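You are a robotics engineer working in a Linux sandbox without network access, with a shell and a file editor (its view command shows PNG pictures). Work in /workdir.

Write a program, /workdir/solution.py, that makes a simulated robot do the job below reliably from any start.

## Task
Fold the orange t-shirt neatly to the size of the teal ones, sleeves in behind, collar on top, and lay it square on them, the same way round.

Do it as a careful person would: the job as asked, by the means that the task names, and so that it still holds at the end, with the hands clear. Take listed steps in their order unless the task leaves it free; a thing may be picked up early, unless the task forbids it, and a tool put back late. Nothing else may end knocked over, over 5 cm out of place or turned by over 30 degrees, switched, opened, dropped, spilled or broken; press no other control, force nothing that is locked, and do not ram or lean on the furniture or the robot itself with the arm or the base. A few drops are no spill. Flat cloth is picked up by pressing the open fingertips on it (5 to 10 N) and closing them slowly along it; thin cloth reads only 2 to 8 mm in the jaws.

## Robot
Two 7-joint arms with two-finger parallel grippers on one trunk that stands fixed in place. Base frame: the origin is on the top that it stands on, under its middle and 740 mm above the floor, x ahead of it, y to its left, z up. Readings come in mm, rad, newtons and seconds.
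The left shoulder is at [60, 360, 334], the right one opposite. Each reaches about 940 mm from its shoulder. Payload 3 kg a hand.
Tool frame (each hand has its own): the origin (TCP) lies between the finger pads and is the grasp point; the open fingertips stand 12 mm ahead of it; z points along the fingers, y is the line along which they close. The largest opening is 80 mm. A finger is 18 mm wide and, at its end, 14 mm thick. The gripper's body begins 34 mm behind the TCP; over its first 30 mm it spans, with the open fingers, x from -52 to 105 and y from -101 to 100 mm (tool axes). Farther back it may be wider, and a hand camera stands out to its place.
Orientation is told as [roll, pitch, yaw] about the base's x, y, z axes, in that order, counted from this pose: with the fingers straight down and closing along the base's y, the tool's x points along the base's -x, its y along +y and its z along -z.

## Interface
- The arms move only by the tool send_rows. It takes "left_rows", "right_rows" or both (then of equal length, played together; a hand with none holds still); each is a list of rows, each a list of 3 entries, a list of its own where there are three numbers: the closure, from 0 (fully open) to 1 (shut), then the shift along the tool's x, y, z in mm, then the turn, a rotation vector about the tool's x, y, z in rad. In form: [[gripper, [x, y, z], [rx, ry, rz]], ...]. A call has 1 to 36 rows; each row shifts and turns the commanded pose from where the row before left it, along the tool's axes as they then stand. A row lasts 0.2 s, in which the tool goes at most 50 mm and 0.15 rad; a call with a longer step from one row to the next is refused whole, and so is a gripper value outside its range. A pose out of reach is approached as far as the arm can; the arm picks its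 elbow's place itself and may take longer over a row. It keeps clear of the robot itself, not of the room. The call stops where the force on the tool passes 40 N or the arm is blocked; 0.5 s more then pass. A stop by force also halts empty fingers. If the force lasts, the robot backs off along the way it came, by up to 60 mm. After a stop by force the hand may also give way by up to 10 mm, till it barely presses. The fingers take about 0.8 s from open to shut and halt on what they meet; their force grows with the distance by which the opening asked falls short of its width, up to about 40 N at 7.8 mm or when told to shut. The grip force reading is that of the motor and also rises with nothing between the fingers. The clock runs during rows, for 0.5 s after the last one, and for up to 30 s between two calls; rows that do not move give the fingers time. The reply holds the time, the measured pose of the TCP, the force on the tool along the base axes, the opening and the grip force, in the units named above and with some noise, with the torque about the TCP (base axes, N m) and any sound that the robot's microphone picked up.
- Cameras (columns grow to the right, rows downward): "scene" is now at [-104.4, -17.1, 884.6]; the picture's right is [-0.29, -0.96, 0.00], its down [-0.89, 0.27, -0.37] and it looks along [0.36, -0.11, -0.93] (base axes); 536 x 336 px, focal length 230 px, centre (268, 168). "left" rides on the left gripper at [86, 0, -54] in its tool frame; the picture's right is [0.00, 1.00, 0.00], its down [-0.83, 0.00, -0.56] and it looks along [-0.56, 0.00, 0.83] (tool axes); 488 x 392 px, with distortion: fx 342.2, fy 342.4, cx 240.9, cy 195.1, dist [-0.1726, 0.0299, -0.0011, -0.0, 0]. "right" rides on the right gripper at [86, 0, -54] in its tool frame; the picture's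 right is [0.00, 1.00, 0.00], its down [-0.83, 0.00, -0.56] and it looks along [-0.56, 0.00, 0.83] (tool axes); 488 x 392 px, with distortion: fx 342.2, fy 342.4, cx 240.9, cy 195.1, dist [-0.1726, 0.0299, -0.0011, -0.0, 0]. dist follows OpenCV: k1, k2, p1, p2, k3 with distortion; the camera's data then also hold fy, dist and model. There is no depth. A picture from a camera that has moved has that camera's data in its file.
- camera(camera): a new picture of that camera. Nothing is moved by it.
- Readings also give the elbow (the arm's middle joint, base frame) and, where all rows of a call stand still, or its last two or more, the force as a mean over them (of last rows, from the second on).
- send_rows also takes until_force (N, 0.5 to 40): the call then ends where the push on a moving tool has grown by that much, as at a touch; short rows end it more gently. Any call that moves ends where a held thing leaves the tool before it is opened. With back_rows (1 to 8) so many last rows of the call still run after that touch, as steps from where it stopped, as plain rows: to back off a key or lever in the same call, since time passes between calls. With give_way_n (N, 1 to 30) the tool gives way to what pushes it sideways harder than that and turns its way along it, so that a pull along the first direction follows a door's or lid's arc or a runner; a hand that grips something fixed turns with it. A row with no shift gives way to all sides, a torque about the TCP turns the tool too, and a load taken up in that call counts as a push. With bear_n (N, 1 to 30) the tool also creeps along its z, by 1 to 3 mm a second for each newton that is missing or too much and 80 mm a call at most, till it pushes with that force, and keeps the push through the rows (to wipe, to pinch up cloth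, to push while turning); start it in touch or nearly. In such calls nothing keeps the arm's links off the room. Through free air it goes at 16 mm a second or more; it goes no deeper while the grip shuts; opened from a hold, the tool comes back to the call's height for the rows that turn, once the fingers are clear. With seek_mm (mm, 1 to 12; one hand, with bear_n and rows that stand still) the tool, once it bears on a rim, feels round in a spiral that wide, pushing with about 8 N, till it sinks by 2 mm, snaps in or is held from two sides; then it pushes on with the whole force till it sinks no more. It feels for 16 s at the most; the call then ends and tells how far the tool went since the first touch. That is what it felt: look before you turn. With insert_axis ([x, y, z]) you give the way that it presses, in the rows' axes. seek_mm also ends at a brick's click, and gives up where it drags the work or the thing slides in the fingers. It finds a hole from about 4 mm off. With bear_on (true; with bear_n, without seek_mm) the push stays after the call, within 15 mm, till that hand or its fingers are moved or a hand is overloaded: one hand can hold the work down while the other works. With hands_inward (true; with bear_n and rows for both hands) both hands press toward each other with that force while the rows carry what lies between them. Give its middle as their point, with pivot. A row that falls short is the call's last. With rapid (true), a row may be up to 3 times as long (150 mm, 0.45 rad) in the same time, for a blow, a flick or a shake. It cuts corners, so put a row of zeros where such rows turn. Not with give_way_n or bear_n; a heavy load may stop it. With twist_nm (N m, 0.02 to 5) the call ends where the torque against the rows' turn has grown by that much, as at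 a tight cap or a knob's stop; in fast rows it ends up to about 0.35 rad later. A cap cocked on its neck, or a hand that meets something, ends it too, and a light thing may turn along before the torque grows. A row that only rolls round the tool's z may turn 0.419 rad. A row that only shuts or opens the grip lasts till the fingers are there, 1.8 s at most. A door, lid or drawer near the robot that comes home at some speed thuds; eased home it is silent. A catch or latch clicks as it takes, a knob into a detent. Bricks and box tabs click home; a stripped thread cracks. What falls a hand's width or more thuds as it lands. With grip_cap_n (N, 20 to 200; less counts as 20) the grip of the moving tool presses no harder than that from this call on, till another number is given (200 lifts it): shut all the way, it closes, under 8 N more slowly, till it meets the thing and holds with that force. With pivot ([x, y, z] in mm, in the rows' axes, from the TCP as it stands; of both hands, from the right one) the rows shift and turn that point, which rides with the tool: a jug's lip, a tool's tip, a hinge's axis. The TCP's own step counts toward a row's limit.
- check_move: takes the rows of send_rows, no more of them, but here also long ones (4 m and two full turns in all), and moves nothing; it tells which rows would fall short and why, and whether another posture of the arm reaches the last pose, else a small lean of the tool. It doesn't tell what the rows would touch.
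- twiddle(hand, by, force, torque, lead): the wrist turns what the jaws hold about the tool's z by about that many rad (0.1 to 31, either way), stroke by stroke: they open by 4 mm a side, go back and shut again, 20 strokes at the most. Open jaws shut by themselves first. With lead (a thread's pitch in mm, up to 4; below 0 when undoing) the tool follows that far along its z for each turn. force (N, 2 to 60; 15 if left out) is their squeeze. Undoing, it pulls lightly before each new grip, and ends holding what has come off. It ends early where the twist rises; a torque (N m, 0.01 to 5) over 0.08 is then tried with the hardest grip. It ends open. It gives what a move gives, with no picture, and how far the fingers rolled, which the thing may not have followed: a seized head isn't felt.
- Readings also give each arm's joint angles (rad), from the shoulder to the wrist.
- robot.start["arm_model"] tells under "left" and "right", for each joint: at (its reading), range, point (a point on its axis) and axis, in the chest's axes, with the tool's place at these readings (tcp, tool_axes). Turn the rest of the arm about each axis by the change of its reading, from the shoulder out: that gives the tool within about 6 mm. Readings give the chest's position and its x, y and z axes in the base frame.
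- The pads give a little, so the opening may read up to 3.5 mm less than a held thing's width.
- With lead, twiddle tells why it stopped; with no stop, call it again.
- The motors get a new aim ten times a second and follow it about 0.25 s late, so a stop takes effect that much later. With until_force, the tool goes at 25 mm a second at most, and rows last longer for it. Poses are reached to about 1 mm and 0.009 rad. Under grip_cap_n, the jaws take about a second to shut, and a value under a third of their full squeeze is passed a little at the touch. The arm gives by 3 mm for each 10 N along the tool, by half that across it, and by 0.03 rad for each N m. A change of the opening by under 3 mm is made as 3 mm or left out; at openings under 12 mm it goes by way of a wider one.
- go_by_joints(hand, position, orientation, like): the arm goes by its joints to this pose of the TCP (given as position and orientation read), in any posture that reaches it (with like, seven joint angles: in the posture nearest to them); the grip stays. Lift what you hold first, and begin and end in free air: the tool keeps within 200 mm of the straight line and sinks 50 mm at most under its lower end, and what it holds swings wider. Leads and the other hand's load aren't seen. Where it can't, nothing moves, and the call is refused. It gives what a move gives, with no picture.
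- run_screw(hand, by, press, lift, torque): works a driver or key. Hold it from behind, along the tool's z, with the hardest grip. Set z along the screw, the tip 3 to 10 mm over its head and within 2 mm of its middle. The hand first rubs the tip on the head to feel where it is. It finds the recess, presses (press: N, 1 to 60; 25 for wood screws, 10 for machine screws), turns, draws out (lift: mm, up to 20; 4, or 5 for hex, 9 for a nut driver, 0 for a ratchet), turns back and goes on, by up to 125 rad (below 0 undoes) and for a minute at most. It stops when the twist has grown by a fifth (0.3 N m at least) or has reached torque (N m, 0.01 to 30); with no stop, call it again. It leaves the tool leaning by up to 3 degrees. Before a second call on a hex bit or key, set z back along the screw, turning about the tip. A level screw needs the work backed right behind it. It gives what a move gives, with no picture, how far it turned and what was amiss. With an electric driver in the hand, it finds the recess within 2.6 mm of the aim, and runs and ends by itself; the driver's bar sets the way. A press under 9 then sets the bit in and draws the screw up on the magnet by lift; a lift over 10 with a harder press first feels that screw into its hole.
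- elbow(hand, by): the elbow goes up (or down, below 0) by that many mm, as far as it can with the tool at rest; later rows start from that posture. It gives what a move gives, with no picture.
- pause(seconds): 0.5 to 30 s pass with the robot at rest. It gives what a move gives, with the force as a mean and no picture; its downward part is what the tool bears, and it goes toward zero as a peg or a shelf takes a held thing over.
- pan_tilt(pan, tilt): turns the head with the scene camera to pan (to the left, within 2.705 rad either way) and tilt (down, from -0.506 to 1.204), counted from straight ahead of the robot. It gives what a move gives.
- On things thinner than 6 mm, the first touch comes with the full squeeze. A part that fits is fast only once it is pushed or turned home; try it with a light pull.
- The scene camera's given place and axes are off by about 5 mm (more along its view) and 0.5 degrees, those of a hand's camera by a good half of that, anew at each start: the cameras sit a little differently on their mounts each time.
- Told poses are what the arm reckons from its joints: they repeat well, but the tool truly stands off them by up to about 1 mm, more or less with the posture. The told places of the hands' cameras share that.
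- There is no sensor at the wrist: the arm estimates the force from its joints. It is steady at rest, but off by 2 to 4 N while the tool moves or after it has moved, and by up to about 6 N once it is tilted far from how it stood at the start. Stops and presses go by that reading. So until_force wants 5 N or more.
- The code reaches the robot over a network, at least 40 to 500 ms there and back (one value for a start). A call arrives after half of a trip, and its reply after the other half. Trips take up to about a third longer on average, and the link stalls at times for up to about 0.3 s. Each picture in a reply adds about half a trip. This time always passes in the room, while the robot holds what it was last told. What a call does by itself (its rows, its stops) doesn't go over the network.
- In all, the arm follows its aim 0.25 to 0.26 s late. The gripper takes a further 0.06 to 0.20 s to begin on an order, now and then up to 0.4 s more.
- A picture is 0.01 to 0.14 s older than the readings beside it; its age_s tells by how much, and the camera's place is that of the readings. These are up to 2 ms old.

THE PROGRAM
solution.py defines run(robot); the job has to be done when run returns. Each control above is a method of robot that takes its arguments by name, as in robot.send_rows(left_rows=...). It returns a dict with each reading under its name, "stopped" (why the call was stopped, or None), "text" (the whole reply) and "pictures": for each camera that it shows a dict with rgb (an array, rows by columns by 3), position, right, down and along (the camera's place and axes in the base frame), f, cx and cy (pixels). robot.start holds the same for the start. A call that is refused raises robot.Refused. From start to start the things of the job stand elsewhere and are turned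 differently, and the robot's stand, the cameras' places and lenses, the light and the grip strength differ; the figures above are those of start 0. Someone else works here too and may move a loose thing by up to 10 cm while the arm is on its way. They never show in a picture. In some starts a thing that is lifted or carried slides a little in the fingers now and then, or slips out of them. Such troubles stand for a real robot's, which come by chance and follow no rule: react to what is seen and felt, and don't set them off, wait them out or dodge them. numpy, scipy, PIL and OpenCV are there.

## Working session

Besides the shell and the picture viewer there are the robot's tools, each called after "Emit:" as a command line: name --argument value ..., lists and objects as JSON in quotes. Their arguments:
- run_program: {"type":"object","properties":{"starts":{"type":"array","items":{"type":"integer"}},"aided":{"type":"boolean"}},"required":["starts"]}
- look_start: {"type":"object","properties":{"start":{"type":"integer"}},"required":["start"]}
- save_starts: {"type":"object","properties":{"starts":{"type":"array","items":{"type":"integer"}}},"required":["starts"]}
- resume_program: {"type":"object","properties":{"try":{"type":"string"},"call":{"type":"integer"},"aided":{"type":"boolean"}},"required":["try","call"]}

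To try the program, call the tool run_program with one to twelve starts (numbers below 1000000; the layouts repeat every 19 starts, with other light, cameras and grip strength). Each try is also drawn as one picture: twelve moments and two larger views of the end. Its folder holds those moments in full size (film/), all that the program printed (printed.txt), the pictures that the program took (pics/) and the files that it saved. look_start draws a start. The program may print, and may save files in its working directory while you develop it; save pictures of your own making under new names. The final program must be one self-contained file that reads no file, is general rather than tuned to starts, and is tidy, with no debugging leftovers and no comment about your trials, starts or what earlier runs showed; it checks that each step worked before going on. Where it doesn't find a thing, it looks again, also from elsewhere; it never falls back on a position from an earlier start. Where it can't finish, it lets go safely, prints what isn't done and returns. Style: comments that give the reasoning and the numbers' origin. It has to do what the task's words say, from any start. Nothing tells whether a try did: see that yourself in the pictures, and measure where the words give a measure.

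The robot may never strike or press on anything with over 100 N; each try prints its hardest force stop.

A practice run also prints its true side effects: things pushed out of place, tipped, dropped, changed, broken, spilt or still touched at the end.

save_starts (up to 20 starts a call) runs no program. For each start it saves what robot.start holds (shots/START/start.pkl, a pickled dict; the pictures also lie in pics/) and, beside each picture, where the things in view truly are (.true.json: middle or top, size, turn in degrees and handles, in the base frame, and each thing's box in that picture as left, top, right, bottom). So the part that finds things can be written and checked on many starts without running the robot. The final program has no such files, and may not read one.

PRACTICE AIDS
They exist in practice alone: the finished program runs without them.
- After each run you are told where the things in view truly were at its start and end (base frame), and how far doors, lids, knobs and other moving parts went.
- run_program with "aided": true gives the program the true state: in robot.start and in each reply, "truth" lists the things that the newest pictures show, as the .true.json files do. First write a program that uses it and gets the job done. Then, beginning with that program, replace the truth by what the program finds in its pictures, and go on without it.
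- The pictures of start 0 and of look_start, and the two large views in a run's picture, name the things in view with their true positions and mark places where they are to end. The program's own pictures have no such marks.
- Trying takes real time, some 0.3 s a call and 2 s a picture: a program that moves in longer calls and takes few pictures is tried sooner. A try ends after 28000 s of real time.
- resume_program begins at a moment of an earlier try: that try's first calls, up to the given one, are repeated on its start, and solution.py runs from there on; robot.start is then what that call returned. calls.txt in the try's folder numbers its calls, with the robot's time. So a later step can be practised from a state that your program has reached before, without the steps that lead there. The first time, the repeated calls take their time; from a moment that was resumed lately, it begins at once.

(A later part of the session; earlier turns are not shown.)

Emit:
run_program --starts '[121,123,128,129,114,115,116,117,119,120,124,131]'

```text
start 121: the program ran to its end; ended at 147 s after 86 calls; force stops 1, the hardest at 47 N; side effects: kite tee is still touched; picture: runs/069_start121/film.png
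truly, at the start (base frame, mm): orange t-shirt middle [132.0, 84.0, 22.0], its own corners (two of the hem, then the upper outer ends) [[185.0, 100.0, 3.0], [127.0, 79.0, 2.0], [108.0, 150.0, 1.0], [159.0, -36.0, 2.0]], the middle of its top edge [81.0, 56.0, 2.0], 22% lying open; folded teal t-shirt middle [135.0, 570.0, 31.0], turned 62.0 degrees
truly, at the end (base frame, mm): orange t-shirt middle [357.0, 32.0, 164.0], its own corners (two of the hem, then the upper outer ends) [[319.0, -157.0, 38.0], [361.0, -171.0, 320.0], [376.0, 184.0, 250.0], [399.0, 51.0, -77.0]], the middle of its top edge [338.0, 149.0, 97.0], 15% lying open

start 123: the program ran to its end; ended at 380 s after 188 calls; force stops 0; side effects: none; picture: runs/069_start123/film.png
truly, at the start (base frame, mm): orange t-shirt middle [269.0, 4.0, 22.0], its own corners (two of the hem, then the upper outer ends) [[325.0, 5.0, 3.0], [263.0, 0.0, 2.0], [264.0, 74.0, 1.0], [264.0, -119.0, 2.0]], the middle of its top edge [213.0, -10.0, 2.0], 21% lying open; folded teal t-shirt middle [312.0, 253.0, 31.0], turned 89.0 degrees; folded teal t-shirt middle [302.0, 251.0, 10.0], turned 86.0 degrees
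truly, at the end (base frame, mm): orange t-shirt middle [320.0, 251.0, 56.0], its own corners (two of the hem, then the upper outer ends) [[268.0, 271.0, 55.0], [247.0, 288.0, 51.0], [307.0, 251.0, 51.0], [257.0, 199.0, 53.0]], the middle of its top edge [202.0, 278.0, 43.0], 27% lying open; folded teal t-shirt middle [310.0, 255.0, 31.0], turned 86.0 degrees; folded teal t-shirt middle [300.0, 255.0, 10.0], turned 85.0 degrees

start 128: the program ran to its end; ended at 421 s after 231 calls; force stops 3, the hardest at 40 N; side effects: none; picture: runs/069_start128/film.png
truly, at the start (base frame, mm): orange t-shirt middle [107.0, 114.0, 22.0], its own corners (two of the hem, then the upper outer ends) [[154.0, 144.0, 3.0], [104.0, 108.0, 2.0], [66.0, 171.0, 1.0], [166.0, 6.0, 2.0]], the middle of its top edge [66.0, 73.0, 2.0], 22% lying open; folded teal t-shirt middle [81.0, 586.0, 31.0], turned 71.0 degrees; folded teal t-shirt middle [71.0, 583.0, 10.0], turned 68.0 degrees
truly, at the end (base frame, mm): orange t-shirt middle [70.0, 581.0, 56.0], its own corners (two of the hem, then the upper outer ends) [[-8.0, 604.0, 51.0], [10.0, 644.0, 51.0], [56.0, 567.0, 54.0], [20.0, 534.0, 49.0]], the middle of its top edge [-44.0, 619.0, 45.0], 28% lying open; lid middle [-230.0, 780.0, 114.0], turned 94.0 degrees

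start 129: the program ran to its end; ended at 242 s after 131 calls; force stops 0; side effects: tee pile was pushed out of place; picture: runs/069_start129/film.png
truly, at the start (base frame, mm): orange t-shirt middle [202.0, 158.0, 22.0], its own corners (two of the hem, then the upper outer ends) [[257.0, 167.0, 3.0], [197.0, 154.0, 2.0], [187.0, 227.0, 1.0], [213.0, 36.0, 2.0]], the middle of its top edge [148.0, 137.0, 2.0], 22% lying open; folded teal t-shirt middle [167.0, 544.0, 31.0], turned 82.0 degrees
truly, at the end (base frame, mm): orange t-shirt middle [207.0, -42.0, 15.0], its own corners (two of the hem, then the upper outer ends) [[167.0, -84.0, 40.0], [231.0, 15.0, 11.0], [289.0, -55.0, 18.0], [298.0, -60.0, 13.0]], the middle of its top edge [358.0, -42.0, 2.0], 36% lying open; folded teal t-shirt middle [327.0, 354.0, 31.0], turned 96.0 degrees; folded teal t-shirt middle [348.0, 354.0, -15.0], turned 92.0 degrees

start 114: the program ran to its end; ended at 343 s after 191 calls; force stops 0; side effects: tee pile was pushed out of place; kite tee is still touched; picture: runs/069_start114/film.png
truly, at the start (base frame, mm): orange t-shirt middle [232.0, -69.0, 22.0], its own corners (two of the hem, then the upper outer ends) [[279.0, -39.0, 3.0], [229.0, -75.0, 2.0], [191.0, -12.0, 1.0], [291.0, -177.0, 2.0]], the middle of its top edge [191.0, -110.0, 2.0], 22% lying open; folded teal t-shirt middle [290.0, 264.0, 31.0], turned 88.0 degrees; folded teal t-shirt middle [280.0, 263.0, 10.0], turned 85.0 degrees
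truly, at the end (base frame, mm): orange t-shirt middle [258.0, -173.0, 15.0], its own corners (two of the hem, then the upper outer ends) [[375.0, 25.0, 1.0], [141.0, -62.0, 2.0], [249.0, -208.0, 5.0], [409.0, -287.0, 1.0]], the middle of its top edge [242.0, -334.0, 33.0], 48% lying open; folded teal t-shirt middle [284.0, 358.0, 10.0], turned 84.0 degrees; folded teal t-shirt middle [294.0, 357.0, 31.0], turned 87.0 degrees; nail brush middle [-160.0, -410.0, 17.0], turned 102.0 degrees; bar of soap middle [-135.0, -540.0, 15.0], turned 160.0 degrees

start 115: the program ran to its end; ended at 373 s after 220 calls; force stops 0; side effects: kite tee is still touched; picture: runs/069_start115/film.png
truly, at the start (base frame, mm): orange t-shirt middle [226.0, 44.0, 22.0], its own corners (two of the hem, then the upper outer ends) [[281.0, 49.0, 3.0], [220.0, 40.0, 2.0], [216.0, 114.0, 1.0], [228.0, -79.0, 2.0]], the middle of its top edge [171.0, 27.0, 2.0], 22% lying open; folded teal t-shirt middle [289.0, 472.0, 31.0], turned 93.0 degrees; folded teal t-shirt middle [278.0, 466.0, 10.0], turned 91.0 degrees
truly, at the end (base frame, mm): orange t-shirt middle [336.0, -387.0, 22.0], its own corners (two of the hem, then the upper outer ends) [[370.0, -425.0, 2.0], [235.0, -247.0, 2.0], [363.0, -185.0, 0.0], [376.0, -588.0, 23.0]], the middle of its top edge [357.0, -381.0, 14.0], 34% lying open

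start 116: the program ran to its end; ended at 353 s after 184 calls; force stops 0; side effects: kite tee is still touched; picture: runs/069_start116/film.png
truly, at the start (base frame, mm): orange t-shirt middle [295.0, 92.0, 22.0], its own corners (two of the hem, then the upper outer ends) [[345.0, 116.0, 3.0], [291.0, 86.0, 2.0], [262.0, 154.0, 1.0], [341.0, -22.0, 2.0]], the middle of its top edge [250.0, 56.0, 2.0], 22% lying open; folded teal t-shirt middle [292.0, 430.0, 31.0], turned 91.0 degrees; folded teal t-shirt middle [282.0, 426.0, 10.0], turned 89.0 degrees
truly, at the end (base frame, mm): orange t-shirt middle [255.0, -103.0, 15.0], its own corners (two of the hem, then the upper outer ends) [[217.0, -84.0, 32.0], [249.0, -345.0, 64.0], [261.0, -50.0, 1.0], [324.0, 66.0, 14.0]], the middle of its top edge [213.0, 42.0, 11.0], 37% lying open; bar of soap middle [-135.0, -440.0, 15.0], turned 160.0 degrees; nail brush middle [-160.0, -310.0, 17.0], turned 102.0 degrees

start 117: the program ran to its end; ended at 340 s after 168 calls; force stops 3, the hardest at 40 N; side effects: kite tee is still touched; picture: runs/069_start117/film.png
truly, at the start (base frame, mm): orange t-shirt middle [256.0, -8.0, 22.0], its own corners (two of the hem, then the upper outer ends) [[302.0, 23.0, 3.0], [253.0, -15.0, 2.0], [213.0, 48.0, 1.0], [318.0, -114.0, 2.0]], the middle of its top edge [216.0, -50.0, 2.0], 22% lying open; folded teal t-shirt middle [282.0, 493.0, 31.0], turned 60.0 degrees; folded teal t-shirt middle [273.0, 490.0, 10.0], turned 57.0 degrees
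truly, at the end (base frame, mm): orange t-shirt middle [338.0, -323.0, 17.0], its own corners (two of the hem, then the upper outer ends) [[312.0, -299.0, 37.0], [345.0, -567.0, 81.0], [324.0, -269.0, 41.0], [387.0, -183.0, 1.0]], the middle of its top edge [356.0, -163.0, 18.0], 32% lying open

start 119: the program ran to its end; ended at 354 s after 215 calls; force stops 0; side effects: kite tee is still touched; picture: runs/069_start119/film.png
truly, at the start (base frame, mm): orange t-shirt middle [210.0, 5.0, 22.0], its own corners (two of the hem, then the upper outer ends) [[263.0, 24.0, 3.0], [206.0, 0.0, 2.0], [184.0, 70.0, 1.0], [243.0, -113.0, 2.0]], the middle of its top edge [161.0, -25.0, 2.0], 22% lying open; folded teal t-shirt middle [334.0, 326.0, 31.0], turned 100.0 degrees; folded teal t-shirt middle [323.0, 314.0, 10.0], turned 97.0 degrees
truly, at the end (base frame, mm): orange t-shirt middle [244.0, -25.0, 17.0], its own corners (two of the hem, then the upper outer ends) [[448.0, -142.0, 7.0], [169.0, -164.0, 47.0], [268.0, 14.0, 15.0], [308.0, 153.0, 9.0]], the middle of its top edge [163.0, 149.0, 70.0], 51% lying open; folded teal t-shirt middle [319.0, 346.0, 10.0], turned 96.0 degrees; folded teal t-shirt middle [330.0, 356.0, 31.0], turned 98.0 degrees; soap box middle [-150.0, 400.0, 17.0], turned 81.0 degrees

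start 120: the program ran to its end; ended at 289 s after 167 calls; force stops 2, the hardest at 43 N; side effects: none; picture: runs/069_start120/film.png
truly, at the start (base frame, mm): orange t-shirt middle [199.0, 16.0, 22.0], its own corners (two of the hem, then the upper outer ends) [[239.0, 54.0, 3.0], [197.0, 9.0, 2.0], [148.0, 64.0, 1.0], [278.0, -79.0, 2.0]], the middle of its top edge [167.0, -32.0, 2.0], 22% lying open; folded teal t-shirt middle [290.0, 408.0, 31.0], turned 101.0 degrees; folded teal t-shirt middle [279.0, 396.0, 10.0], turned 98.0 degrees
truly, at the end (base frame, mm): orange t-shirt middle [316.0, -108.0, 23.0], its own corners (two of the hem, then the upper outer ends) [[354.0, -62.0, 27.0], [292.0, -75.0, 1.0], [248.0, -61.0, 1.0], [241.0, -228.0, 7.0]], the middle of its top edge [329.0, -87.0, 60.0], 26% lying open; folded teal t-shirt middle [290.0, 408.0, 31.0], turned 101.0 degrees; folded teal t-shirt middle [279.0, 396.0, 10.0], turned 98.0 degrees

start 124: the program ran to its end; ended at 335 s after 237 calls; force stops 1, the hardest at 40 N; side effects: kite tee is still touched; picture: runs/069_start124/film.png
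truly, at the start (base frame, mm): orange t-shirt middle [193.0, 124.0, 22.0], its own corners (two of the hem, then the upper outer ends) [[230.0, 165.0, 3.0], [192.0, 117.0, 2.0], [138.0, 167.0, 1.0], [280.0, 37.0, 1.0]], the middle of its top edge [166.0, 73.0, 2.0], 21% lying open; folded teal t-shirt middle [274.0, 495.0, 31.0], turned 87.0 degrees; folded teal t-shirt middle [264.0, 495.0, 10.0], turned 84.0 degrees
truly, at the end (base frame, mm): orange t-shirt middle [232.0, -118.0, 18.0], its own corners (two of the hem, then the upper outer ends) [[186.0, 9.0, 56.0], [326.0, 30.0, 11.0], [310.0, -298.0, 6.0], [302.0, -90.0, 17.0]], the middle of its top edge [249.0, -294.0, 31.0], 31% lying open; bar of soap middle [-185.0, -340.0, 15.0], turned 160.0 degrees

start 131: the program ran to its end; ended at 258 s after 136 calls; force stops 1, the hardest at 40 N; side effects: none; picture: runs/069_start131/film.png
truly, at the start (base frame, mm): orange t-shirt middle [273.0, 190.0, 22.0], its own corners (two of the hem, then the upper outer ends) [[325.0, 208.0, 3.0], [268.0, 185.0, 2.0], [247.0, 256.0, 1.0], [303.0, 71.0, 2.0]], the middle of its top edge [223.0, 161.0, 2.0], 22% lying open; folded teal t-shirt middle [242.0, 575.0, 31.0], turned 89.0 degrees; folded teal t-shirt middle [232.0, 573.0, 10.0], turned 87.0 degrees
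truly, at the end (base frame, mm): orange t-shirt middle [224.0, -80.0, 8.0], its own corners (two of the hem, then the upper outer ends) [[188.0, 66.0, 26.0], [183.0, -185.0, 16.0], [300.0, -263.0, 17.0], [311.0, 152.0, 1.0]], the middle of its top edge [373.0, -100.0, 2.0], 60% lying open; folded teal t-shirt middle [242.0, 575.0, 31.0], turned 89.0 degrees; folded teal t-shirt middle [232.0, 573.0, 10.0], turned 87.0 degrees
```

```bash
cd /workdir/runs; for s in 121 123 128 129; do echo "#### $s"; grep -E "^(edge |collar|crease|strip|lower|side|edges|==|TROUBLE|ATTEMPT|wedge|hang|hem|laid|tuck|over|push)" 069_start$s/log.txt | cut -c1-260; done
```

```text
#### 121
edge 346.0 True -0.0 [142.70149346 568.94398843]
wedge [229.72566372 -78.9380531 ] [0.89912504 0.43769186]
hem [-44. 291.] 68 0.004
laid False [204.46896552  31.6137931 ]
hem [-44. 291.] 68 0.004
wedge [123.20547945 -44.82191781] None
hang 212 32 [284. 194.] 64676.0
TROUBLE stopped in row 19 (right hand): the force on the tool passed its limit at 47 N (the readings are from after the stop); the commanded pose is now the measured one 
#### 123
edge 498.0 True -100.0 [318.90667222 249.50910096]
== out
wedge [ 343.87179487 -136.45299145] [0.9906744 0.1362506]
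hem [-17. 313.] 3 0.097
laid True [208.08530806 -77.95260664]
hem [-17. 313.] 3 0.097
hem [-17. 313.] 2 0.092
== flat
collar [ 455.4831746  -112.20258491] -0.03997868712328991 1.2171410289057367 (None, None)
crease -1 [101.08131717  99.72315029]
crease -1 [86.64985417 80.72110322]
collar [ 459.47111111 -104.20258491] -0.03997868712328991 1.453144763732999 (None, None)
crease 1 [90.37122556 90.3320146 ]
crease 1 [89.16557171 82.91573726]
collar [ 462.47636364 -104.20258491] -0.01999733397315044 1.0497961646196938 (None, None)
strip -102.15724308765542 98.50429613333205
== sleeves
== beside
collar [ 462.40888889 -104.20258491] -0.01999733397315044 0.8915019620901966 (None, None)
lower half 42 [-76.  82.]
side [-12, -12, -13, -13, -12, -12, -13, -13, -12, -12, -12, -11, -11, -8, -6, -3, -3, -3, -4]
side [-1, -4, -3, -3, -3, -4, -4, -7, -9, -10, -8, -8, -9, -9, -8, -4, -5, -5, -3]
edges [-3.  4.] [-3. -1.] collar 18 -0.12 2.6 kite -11 teal 0
ATTEMPT [] 353.8
== home
#### 128
edge 397.0 True -32.9 [ 81.99506726 584.06172433]
wedge [297.01621622 -98.68108108] [0.92863525 0.37099405]
hem [  6. 307.] 4 0.098
laid True [175.60264901 -34.38410596]
hem [  6. 307.] 4 0.098
hem [  6. 307.] 6 0.094
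== flat
collar [346.84615385 -30.27787759] 1.1102230246251565e-16 2.8212924330571396 (None, None)
crease -1 [  0.         103.72408743]
crease -1 [87.72200637 85.72048438]
collar [349.45454545 -26.27787759] 1.1102230246251565e-16 3.196018360724243 (None, None)
crease 1 [104.27584902 101.20720493]
crease 1 [85.47596521 80.36176075]
collar [348.83555556 -30.27787759] 0.019997333973150636 1.6861824711236488 (None, None)
strip -99.7231558172294 100.9646721133591
== sleeves
== beside
collar [347.92307692 -32.27787759] 1.1102230246251565e-16 1.7330212271388743 (None, None)
lower half 36 [-66.  95.]
side [2, 1, -1, 2, 2, 2, 3, 5, 5, 5, 4, 5, 7, 7, 6, 6, -4, -3, -5]
side [-11, -12, -13, -13, -14, -12, -12, -11, -11, -10, -8, -8, -5, -3, -2, -2, -4, -10, -11]
edges [-9.  4.] [ 7. -2.] collar -3 0.0 2.3 kite -14 teal 0
ATTEMPT [] 340.9
== home
#### 129
edge 398.0 True -33.599999999999994 [165.74746992 539.04888298]
wedge [ 272.71921182 -102.98522167] [0.87130879 0.49073516]
hem [-68. 305.] 6 0.102
laid True [174.32380952 -11.18095238]
hem [-68. 305.] 6 0.102
hem [-65. 305.] 6 0.101
== flat
collar [359.71555556 -24.01376396] 0.059928155121207964 1.9320777523130466 (None, None)
crease -1 [95.62865374 95.289479  ]
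crease -1 [91.63249638 85.25200353]
collar [359.36615385 -24.01376396] 0.059928155121207964 1.9023060077177727 (None, None)
crease 1 [95.05870391 97.16130393]
crease 1 [82.96566465 81.50922153]
collar [366.7015873  -42.01376396] -0.01999733397315044 1.213862790803966 (None, None)
strip -111.96276211243486 98.44391035533205
== sleeves
TROUBLE there is no way to slide the pile 
```

```bash
cd /workdir/src; cat a_base.py b_see.py c_arms.py
```

```text
import heapq

import cv2
import numpy as np
from scipy import ndimage
from scipy.spatial.transform import Rotation

# Lengths are in mm and angles in rad, in the base frame. A hand's place is
# that of its fingertips, which stand 12 mm ahead of the TCP.
SIDE = {"left": 1, "right": -1}
SHOULDER = {"left": np.array([60.0, 360.0]), "right": np.array([60.0, -360.0])}
TIP = 12.0
DOWN = np.diag([-1.0, 1.0, -1.0])  # tool axes with the fingers straight down
CAMERA_OUT = -np.pi / 2           # times SIDE: the yaw in the middle of the wrist's range


class Trouble(Exception):
    """A step did not give what the next one needs."""


class Missed(Trouble):
    """A pinch failed before anything was lifted, so the step can begin anew."""


class OutOfReach(Trouble):
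    """A hand has no posture for a pinch, so another place has to do."""


# ---------------------------------------------------------------- geometry

def vec(*values):
    return np.array(values, float)


def norm(v):
    return float(np.linalg.norm(v))


def unit(v):
    return np.asarray(v, float) / max(norm(v), 1e-9)


def heading(v):
    return float(np.arctan2(v[1], v[0]))


def way(angle):
    return vec(np.cos(angle), np.sin(angle))


def left_of(v):
    return vec(-v[1], v[0])


def wrap(angle):
    return (angle + np.pi) % (2 * np.pi) - np.pi


def other(hand):
    return "right" if hand == "left" else "left"


def tool_axes(roll=0.0, pitch=0.0, yaw=0.0):
    return Rotation.from_euler("xyz", [roll, pitch, yaw]).as_matrix() @ DOWN


def lean(toward, angle):
    """The turn that tips the wrist over the fingertips toward a direction."""
    return Rotation.from_rotvec(angle * vec(*left_of(toward), 0)).as_matrix()


def posture(hand, tip, axes):
    """Joint angles with the elbow up, for a wrist that leans in the arm's plane.

    From the arm model: the last joints lie 219 mm behind the fingertips and
    88 mm aside; upper arm and forearm span 326.6 and 392.8 mm, and their
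    offsets at the elbow add 0.255 and 0.467 rad.
    """
    wrist = vec(*tip) - 219 * axes[:, 2] - [*SHOULDER[hand], 334]
    swing = heading(wrist)
    tilt = np.arctan2(-axes[:2, 2] @ way(swing), -axes[2, 2])
    out, up = norm(wrist[:2]) - 88 * np.cos(tilt), wrist[2] + 88 * np.sin(tilt)
    upper, fore, span = 326.6, 392.8, np.hypot(out, up)

    def corner(a, b, opposite):
        return np.arccos(np.clip((a * a + b * b - opposite ** 2) / (2 * a * b), -1, 1))

    q4 = np.pi + 0.467 - corner(upper, fore, span)
    q2 = np.pi / 2 - np.arctan2(up, out) - corner(upper, span, fore) - 0.255
    yaw = heading(-(lean(way(swing), -tilt) @ axes)[:, 0])
    q7 = wrap(SIDE[hand] * (yaw - swing) + np.pi / 4) - np.pi / 4
    return [float(q) for q in (-SIDE[hand] * swing, q2, 0, q4, 0, np.pi - q2 - q4 + tilt, q7)]


def eased(hand, tip, axes, toward=None, least=0.0):
    """Lean the wrist away from the shoulder till the elbow (stop: 3.04) and the wrist (stop: -0.4) have room."""
    if toward is None:
        toward = unit(vec(*tip[:2]) - SHOULDER[hand])
    for angle in np.arange(least, 0.8, 0.03):
        leaning = lean(toward, angle) @ axes
        joints = posture(hand, tip, leaning)
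        if joints[3] < 2.92 and joints[5] > -0.15:
            break
    return leaning


def nearest_x(y):
    """The least x for a low hand at this y, leaning by 0.6 rad.

    The wrist, then 124 mm beyond the fingertips, has to stay 290 mm from the
    shoulder; nearer than 115 mm the gripper's body would meet the head's mast.
    """
    return max(115.0, 60 + np.sqrt(max(290 ** 2 - (360 - abs(y)) ** 2, 0)) - 124)


def trail(height, length):
    """How far behind the hands the end of a dragged cloth lies.

    The hanging part is a catenary, held taut by the friction (0.3) of the part
    that lies.
    """
    lying = np.linspace(1, length, 400)
    a = 0.3 * lying
    i = np.argmin(abs(lying + np.sqrt(height ** 2 + 2 * a * height) - length))
    return lying[i] + a[i] * np.arccosh(1 + height / a[i])


def height_for(distance, length):
    return min(range(40, int(length), 5), key=lambda z: abs(trail(z, length) - distance))


# ------------------------------------------------------------------ seeing

CELL = 2.0                   # mm a cell in the views from above
CORNER = vec(-240.0, -800.0)  # base x, y of cell 0, 0; rows run along x
CELLS = (500, 830)


def project(picture, points):
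    """Pixels of base-frame points; far outside the picture where it can't see them."""
    rays = points - np.asarray(picture["position"])
    depth = rays @ np.asarray(picture["along"])
    x, y = (rays @ np.asarray(picture[k]) / np.maximum(depth, 1e-3) for k in ("right", "down"))
    r2 = np.minimum(x * x + y * y, 99)
    if "dist" in picture:
        k1, k2, p1, p2, k3 = picture["dist"]
        k = 1 + r2 * (k1 + r2 * (k2 + r2 * k3))
        x, y = (x * k + 2 * p1 * x * y + p2 * (r2 + 2 * x * x),
                y * k + 2 * p2 * x * y + p1 * (r2 + 2 * y * y))
    pixels = np.stack([picture["cx"] + picture["f"] * x,
                       picture["cy"] + picture.get("fy", picture["f"]) * y], -1)
    pixels[(depth < 1) | (r2 > (1.3 if "dist" in picture else 9))] = -1e4
    return pixels.astype(np.float32)


def sample(picture, places, height):
    """Colours of a 2-D array of x, y places at a height; black where unseen."""
    points = np.concatenate([places, np.full(places.shape[:-1] + (1,), float(height))], -1)
    pixels = project(picture, points)
    return cv2.remap(picture["rgb"], pixels[..., 0], pixels[..., 1], cv2.INTER_LINEAR).astype(np.float32)


def disc(radius):
    size = 2 * int(round(radius / CELL)) + 1
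    return cv2.getStructuringElement(cv2.MORPH_ELLIPSE, (size, size))


def morph(mask, operation, radius):
    return cv2.morphologyEx(mask.astype(np.uint8), operation, disc(radius)) > 0


def places_of(mask):
    return CORNER + CELL * np.argwhere(mask)


def at(grid, places):
    cells = np.rint((np.asarray(places) - CORNER) / CELL).astype(int)
    cells = np.clip(cells, 0, np.array(CELLS) - 1)
    return grid[cells[..., 0], cells[..., 1]]


PLACES = CORNER + CELL * np.moveaxis(np.indices(CELLS), 0, -1)


class Patch:
    """The largest piece of a mask, with its holes (a print, a shadow) filled."""

    def __init__(self, mask):
        labels, count = ndimage.label(morph(morph(mask, cv2.MORPH_OPEN, 2), cv2.MORPH_CLOSE, 3))
        self.area = 0.0
        self.mask = np.zeros(CELLS, bool)
        self.points = self.outline = np.zeros((0, 2))
        if not count:
            return
        self.mask = ndimage.binary_fill_holes(labels == 1 + np.argmax(np.bincount(labels.ravel())[1:]))
        self.points = places_of(self.mask)
        self.area = len(self.points) * CELL ** 2
        self.middle = self.points.mean(0)
        rings, _ = cv2.findContours(self.mask.astype(np.uint8), cv2.RETR_EXTERNAL, cv2.CHAIN_APPROX_NONE)
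        ring = CORNER + CELL * max(rings, key=len)[:, 0, ::-1]
        if np.sum(ring[:, 0] * np.roll(ring[:, 1], -1) - ring[:, 1] * np.roll(ring[:, 0], -1)) < 0:
            ring = ring[::-1]
        ring = ndimage.gaussian_filter1d(ring, 1.0, axis=0, mode="wrap")
        ring = np.vstack([ring, ring[:1]])
        run = np.r_[0, np.cumsum(np.linalg.norm(np.diff(ring, axis=0), axis=1))]
        even = np.arange(0, run[-1], CELL)
        self.outline = np.stack([np.interp(even, run, c) for c in ring.T], -1)  # anticlockwise

    def extreme(self, direction):
        return self.outline[np.argmax(self.outline @ direction)]

    def inward(self, place, radius=45):
        """From a place on the outline toward the cloth around it."""
        near = self.points[np.linalg.norm(self.points - place, axis=1) < radius]
        return unit(near.mean(0) - place)

    def corners(self, least=0.8):
        """Indices into the outline where it turns outward sharply, over 24 mm each way."""
        before = self.outline - np.roll(self.outline, 12, 0)
        after = np.roll(self.outline, -12, 0) - self.outline
        bend = wrap(np.arctan2(after[:, 1], after[:, 0]) - np.arctan2(before[:, 1], before[:, 0]))
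        peak = ndimage.maximum_filter1d(bend, 21, mode="wrap")
        return np.flatnonzero((bend == peak) & (bend > least))


class Box:
    """The rectangle round a folded shirt; `top` points to its collar end.

    It is set by the way that most of the outline runs. Without a guess for
    `top`, that is the short side with the notch and the sloping shoulders.
    """

    def __init__(self, patch, guess=None):
        along = np.roll(patch.outline, -5, 0) - np.roll(patch.outline, 5, 0)
        runs = np.exp(4j * np.arctan2(along[:, 1], along[:, 0]))
        mean = runs.mean()
        for _ in range(3):
            mean = runs[abs(np.angle(runs / mean)) < 1.0].mean()
        sides = [way(np.angle(mean) / 4 + k * np.pi / 2) for k in range(4)]

        def notched(top):
            reach = patch.points @ top
            return np.ptp(reach) - np.count_nonzero(reach > reach.max() - 20) / 10

        self.top = max(sides, key=notched if guess is None else lambda top: top @ guess)
        self.side = -left_of(self.top)
        ends = np.percentile(patch.points @ self.top, [0.2, 99.8])
        flanks = np.percentile(patch.points @ self.side, [0.5, 99.5])
        self.length, self.width = np.ptp(ends) + CELL, np.ptp(flanks) + CELL
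        self.middle = ends.mean() * self.top + flanks.mean() * self.side
        self.fill = patch.area / (self.length * self.width)

    def corners(self):
        return np.array([self.middle + i * self.length / 2 * self.top + j * self.width / 2 * self.side
                         for i, j in ((1, 1), (1, -1), (-1, -1), (-1, 1))])

    def outside(self, place):
        """How far a place lies outside the rectangle (below 0: inside)."""
        offset = np.asarray(place) - self.middle
        return np.maximum(abs(offset @ self.top) - self.length / 2, abs(offset @ self.side) - self.width / 2)


class View:
    """A picture laid flat at one height and sorted by colour.

    Ratios of the channels hardly change with the light. In logs of red to green
    and green to blue, the table has about 0.15, 0.1, the floor 0.3, 0.2, the
    orange cloth 0.65, 0.6 and the teal cloth -0.4, 0.
    """

    def __init__(self, picture, height=3.0):
        self.picture = picture
        self.rgb = sample(picture, PLACES, height)
        self.seen = morph(self.rgb.max(-1) > 0, cv2.MORPH_ERODE, 4)
        red, green, blue = np.moveaxis(np.log(cv2.GaussianBlur(self.rgb, (0, 0), 0.6) + 4), -1, 0)
        self.warmth = red - blue
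        self.light = green
        self.orange = self.seen & (red - green > 0.42) & (self.warmth > 0.8)
        self.teal = self.seen & (red - green < -0.14) & (green - blue > -0.15)
        self.blue = self.seen & (self.warmth < -0.15) & (green - blue < -0.15)

    def kite(self, cloth):
        """The print on the chest: its place, and the way to the hem if its tail shows.

        The kite's two blue panes have about 900 mm2; its thin white tail
        runs from 45 to 75 mm below their middle.
        """
        hull = np.zeros(CELLS, np.uint8)
        cv2.fillConvexPoly(hull, cv2.convexHull(np.argwhere(cloth.mask)[:, ::-1].astype(np.int32)), 1)
        blue = places_of(morph(self.blue & (hull > 0), cv2.MORPH_OPEN, 2))
        if len(blue) < 25:
            return None, None
        middle = blue.mean(0)
        distance = np.linalg.norm(PLACES - middle, axis=-1)
        pale = cv2.morphologyEx(-self.warmth, cv2.MORPH_TOPHAT, disc(6)) > 0.2
        tail = places_of(pale & morph(cloth.mask, cv2.MORPH_ERODE, 4) & (distance > 44) & (distance < 85))
        return middle, unit(tail.mean(0) - middle) if len(tail) > 8 else None

    def far_edge(self):
        """Where the table ends ahead, and whether it ends in free air.

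        The robot stands square to the table, so the edge is a step that most of
        a row shows: to the warmer floor, or else to the shade at a wall's foot.
        """
        x = PLACES[:, 0, 0]
        plain = (self.seen & ~morph(self.orange | self.teal, cv2.MORPH_DILATE, 8)
                 & (abs(PLACES[..., 1]) < 330) & (PLACES[..., 0] > 230))
        both = plain[:-6] & plain[6:]
        rows = np.flatnonzero(both.sum(1) > 80)

        def step(grid):
            return np.array([np.median((grid[r + 6] - grid[r])[both[r]]) for r in rows])

        warmer, darker = step(self.warmth), -step(self.light)
        free = warmer.max() > 0.1
        rise = warmer if free else darker
        strong = np.flatnonzero(rise > 0.6 * rise.max())
        return float(np.mean(x[rows[strong[strong < strong[0] + 8]] + 3])), bool(free)


def upright_view(picture, x):
    """The view of an upright plane across the table: its rows run along z."""
    turned = {key: vec(picture[key][2], picture[key][1], -picture[key][0]) for key in ("position", "right", "down", "along")}
    return View({**picture, **turned}, -x)


def stitching(view, cloth):
    """How plainly a line of stitches runs 9 to 24 mm inside each point of the outline.

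    Cuffs and the hem have one, folds do not. The darkness of the line against
    its two sides is averaged over 44 mm of the outline.
    """
    along = np.roll(cloth.outline, -5, 0) - np.roll(cloth.outline, 5, 0)
    along /= np.linalg.norm(along, axis=1, keepdims=True) + 1e-9
    depths = np.arange(5.0, 29.0)
    inside = cloth.outline[:, None] + depths[None, :, None] * (along @ [[0, 1], [-1, 0]])[:, None]
    red = np.log(sample(view.picture, inside, 3)[..., 0] + 4)
    line = np.minimum(red[:, :-8], red[:, 8:]) - red[:, 4:-4]
    line = ndimage.maximum_filter1d(np.clip(line, -0.1, 0.12), 3, axis=1)
    return ndimage.uniform_filter1d(line, 22, axis=0, mode="wrap").max(1)


def collar(cloth, near, ahead):
    """The middle between the collar's peaks, the heading from the hem to it, and the misfit.

    It is sought at the cloth's end in the direction `ahead`, up to 30 mm beside
    `near`. The profile is the flat shirt's: peaks 52 mm from the middle, the neck
    13 mm and the shoulder seams, 125 mm out, 38 mm below them.
    """
    offsets = cloth.points - near
    columns = np.clip(np.rint(offsets @ left_of(ahead) / CELL).astype(int) + 60, 0, 120)
    far = np.full(121, -999.0)
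    np.maximum.at(far, columns, offsets @ ahead)
    across = np.arange(-42, 43) * CELL
    profile = -np.interp(abs(across), [0, 20, 38, 51, 62, 125], [13, 12, 7, 0, 12, 38])
    fits = []
    for shift in range(-15, 16):
        seen = far[18 + shift:103 + shift] - profile
        for slope in np.arange(-0.24, 0.25, 0.02):
            x = np.median(seen - slope * across)
            fits.append((np.minimum(abs(seen - slope * across - x), 25).mean(), x, shift * CELL, slope))
    misfit, x, y, slope = min(fits)
    return near + x * ahead + y * left_of(ahead), heading(ahead) - np.arctan(slope), misfit
# ------------------------------------------------------------------ moving

class Arms:
    """Turns waypoints into rows and keeps track of what the hands were told."""

    def __init__(self, robot):
        self.robot = robot
        self.last = robot.start
        self.aim = {hand: self.pose(hand) for hand in SIDE}
        self.told = {hand: self.gap(hand) if self.gap(hand) > 20 else 0.0 for hand in SIDE}
        self.trim = {}  # how far a camera is off its told place, along its right and down

    def pose(self, hand):
        axes = tool_axes(*self.last[hand + "_orientation"])
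        return vec(*self.last[hand + "_position"]) + TIP * axes[:, 2], axes

    def gap(self, hand):
        return self.last[hand + "_finger_gap"]

    def holds(self, hand):
        """Shut on nothing the jaws read 0; on one fold of this cloth, over 1 mm."""
        return self.told[hand] == 0 and 0.6 < self.gap(hand) < 20

    def picture(self, camera):
        picture = dict(self.robot.camera(camera=camera)["pictures"][camera])
        shift = self.trim.get(camera, vec(0, 0)) @ [picture["right"], picture["down"]]
        picture["position"] = picture["position"] + shift
        return picture

    def _steps(self, ways, pace):
        """Cut waypoints (tip, axes, opening, least rows; None keeps) into rows."""
        now = {hand: (*self.aim[hand], self.told[hand]) for hand in ways}
        steps = {hand: [] for hand in ways}
        for points in zip(*ways.values()):
            count, legs = 1, {}
            for hand, point in zip(ways, points):
                *goal, least = (list(point) + [None] * 3)[:4]
                tip, axes, opening = (old if new is None else new for old, new in zip(now[hand], goal))
                tip = vec(*tip)
                turn = Rotation.from_matrix(now[hand][1].T @ axes).as_rotvec()
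                count = max(count, least or 1, norm(tip - now[hand][0]) / pace, norm(turn) / 0.14)
                legs[hand] = (now[hand], tip, turn, opening)
                now[hand] = (tip, axes, opening)
            count = int(np.ceil(count))
            for hand, ((tip0, axes0, opening0), tip, turn, opening) in legs.items():
                for part in np.arange(1, count + 1) / count:
                    steps[hand].append((tip0 + (tip - tip0) * part,
                                        axes0 @ Rotation.from_rotvec(turn * part).as_matrix(),
                                        opening0 + (opening - opening0) * part))
        return steps

    def _rows(self, hand, steps):
        tip0, axes0 = self.aim[hand]
        rows = []
        for tip, axes, opening in steps:
            shift = tip - TIP * axes[:, 2] - (tip0 - TIP * axes0[:, 2])
            rows.append([float(np.clip(1 - opening / 80, 0, 1)), (axes0.T @ shift).tolist(),
                         Rotation.from_matrix(axes0.T @ axes).as_rotvec().tolist()])
            tip0, axes0 = tip, axes
        return rows

    def can(self, ways):
        steps = self._steps(ways, 1e4)
        reply = self.robot.check_move(**{hand + "_rows": self._rows(hand, s[:36]) for hand, s in steps.items()})
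        return "every row is in reach" in reply["text"]

    def move(self, ways, pace=44, slack=12, **options):
        """Follow the waypoints of one hand or both, at `pace` mm a row."""
        steps = self._steps(ways, pace)
        while any(steps.values()):
            part = {hand: s[:36] for hand, s in steps.items()}
            steps = {hand: s[36:] for hand, s in steps.items()}
            self.last = self.robot.send_rows(**{hand + "_rows": self._rows(hand, s) for hand, s in part.items()},
                                             **options)
            miss = max(norm(self.pose(hand)[0] - s[-1][0]) for hand, s in part.items())
            for hand, s in part.items():
                self.aim[hand], self.told[hand] = s[-1][:2], s[-1][2]
            if self.last["stopped"] or miss > slack:
                for hand in part:
                    self.aim[hand] = self.pose(hand)
                raise Trouble(self.last["stopped"] or "a hand fell short of its goal")

    def carry(self, ways, pace=36):
        self.move(ways, pace, slack=25)
        if not all(self.holds(hand) for hand in ways):
            raise Trouble("the cloth slipped out of the fingers")

    def rise(self, hand):
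        """Get a low hand up into free air; where the arm is cramped, away from its shoulder."""
        for away in (0, 50, 110):
            tip, axes = self.aim[hand]
            if tip[2] > 100:
                return
            if away:
                self.raise_elbow(hand)
            tip = vec(*(tip[:2] + away * unit(tip[:2] - SHOULDER[hand])), 150)
            self.yielding({hand: [(tip, eased(hand, tip, axes))]})

    def raise_elbow(self, hand):
        if self.last[hand + "_elbow"][2] < 560:
            try:
                self.last = self.robot.elbow(hand=hand, by=200)
            except self.robot.Refused:
                pass

    def jump(self, hand, tip, axes):
        """Go through free air by the joints, into the elbow-up posture."""
        self.rise(hand)
        tip = vec(*tip)
        try:
            self.last = self.robot.go_by_joints(
                hand=hand, position=(tip - TIP * axes[:, 2]).tolist(),
                orientation=Rotation.from_matrix(axes @ DOWN).as_euler("xyz").tolist(),
                like=posture(hand, tip, axes))
        except self.robot.Refused:
            return False
        there = norm(self.pose(hand)[0] - tip) < 10
        self.aim[hand] = (tip, axes) if there else self.pose(hand)
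        return there

    def park(self, hand):
        """Out to the hand's own side, clear of the other arm and of its camera's view."""
        tip = vec(440, SIDE[hand] * 480, 320)
        if norm(self.pose(hand)[0] - tip) > 20:
            self.jump(hand, tip, tool_axes(yaw=-SIDE[hand] * 0.5))

    def grips(self, hand, place, across, yaw):
        """Tool axes that close level along a direction at a place, nearest to a yaw first."""
        found = []
        for turned in (heading(across) - np.pi / 2, heading(across) + np.pi / 2):
            toward = left_of(across) * np.sign(left_of(across) @ (place - SHOULDER[hand]))
            # Near the other arm's shoulder, the wrist leans away from that too.
            beyond = place - SHOULDER[other(hand)]
            least = np.clip((290 - norm(beyond)) / 170, 0, 0.45) * (toward @ unit(beyond) > 0.5)
            axes = eased(hand, (*place, 40), tool_axes(yaw=turned), toward, least)
            joints = posture(hand, (*place, 0), axes)
            # The camera stands out 105 mm, 66 mm behind the fingertips: it has to
            # clear the table and the head's mast.
            camera = vec(*place, 0) + 105 * axes[:, 0] - 66 * axes[:, 2]
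            if joints[3] < 3.0 and camera[2] > 22 and axes[2, 2] < -0.8 and -3.0 < joints[6] < 1.7:
                found.append((abs(wrap(turned - yaw)) + 9 * (norm(camera[:2]) < 110), axes))
        return [axes for _, axes in sorted(found, key=lambda pair: pair[0])]

    def hover(self, hand, place, across, yaw=None, turns=(0, 0.35, -0.35, 0.7, -0.7, 1.1, -1.1, 1.57)):
        """Bring a hand over a place, closing along a direction or as near to it as it can."""
        yaw = SIDE[hand] * CAMERA_OUT if yaw is None else yaw
        for turn in turns:
            for axes in self.grips(hand, place, way(heading(across) + turn), yaw):
                if self.jump(hand, (*place, 130), axes) and self.can({hand: [((*place, 0),)]}):
                    return
        raise OutOfReach("the %s hand can't reach the cloth there" % hand)

    def yielding(self, ways, pace=44, **options):
        """A move in touch with the cloth, where a stop by force does no harm."""
        try:
            self.move(ways, pace, **options)
        except Trouble:
            pass

    def press(self, places, opening, floor=0.0):
        """From above: set the open fingertips on the cloth with 5 to 10 N.

        The arm gives 3 mm for 10 N, so a goal level with the table presses about
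        right; where the force has not risen the hand goes a little deeper.
        """
        level = {hand: floor + 1 + 9 * abs(self.aim[hand][1][2, 0]) + opening / 2 * abs(self.aim[hand][1][2, 1])
                 for hand in places}
        self.move({hand: [((*p, level[hand] + 50), None, opening), ((*p, level[hand] + 14),)]
                   for hand, p in places.items()})
        free = {hand: self.last[hand + "_ft_force"][2] for hand in places}
        self.yielding({hand: [((*p, level[hand]), None, None, 3), (None,)] for hand, p in places.items()})
        for _ in range(2):
            light = {hand: self.last[hand + "_ft_force"][2] - free[hand] < 3 for hand in places}
            if any(light.values()) and not self.last["stopped"]:
                self.yielding({hand: [(self.aim[hand][0] - [0, 0, 2 * light[hand]],), (None,)] for hand in places})

    def shut(self, hands):
        for _ in range(3):  # a stop by force halts the fingers, so they are told again
            self.yielding({hand: [(None, None, 0.0)] for hand in hands})
            if max(self.gap(hand) for hand in hands) < 16:
                break
        if not all(self.holds(hand) for hand in hands):
            raise Missed("a pinch came up empty")

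    def pinch(self, places, opening, floor=0.0):
        self.press(places, opening, floor)
        self.shut(places)

    def scoop(self, hand, place, inward, opening, floor=0.0):
        """Pinch an edge with the inner finger standing still, so that it pins the cloth."""
        self.press({hand: place}, opening, floor)
        self.yielding({hand: [(self.aim[hand][0] + [*((opening / 2 - 6) * inward), -1], None, 12.0, 5),
                              (None, None, 0.0)]})
        if self.last["stopped"] or not self.holds(hand):
            self.shut([hand])

    def let_go(self, hands, opening=44.0):
        """Open, and rise clear of the cloth, a little toward each hand's own side."""
        self.yielding({hand: [(None, None, opening)] for hand in hands})
        self.move({hand: [(self.aim[hand][0] + [10, SIDE[hand] * 20, 90], None, opening)] for hand in hands}, slack=40)
```

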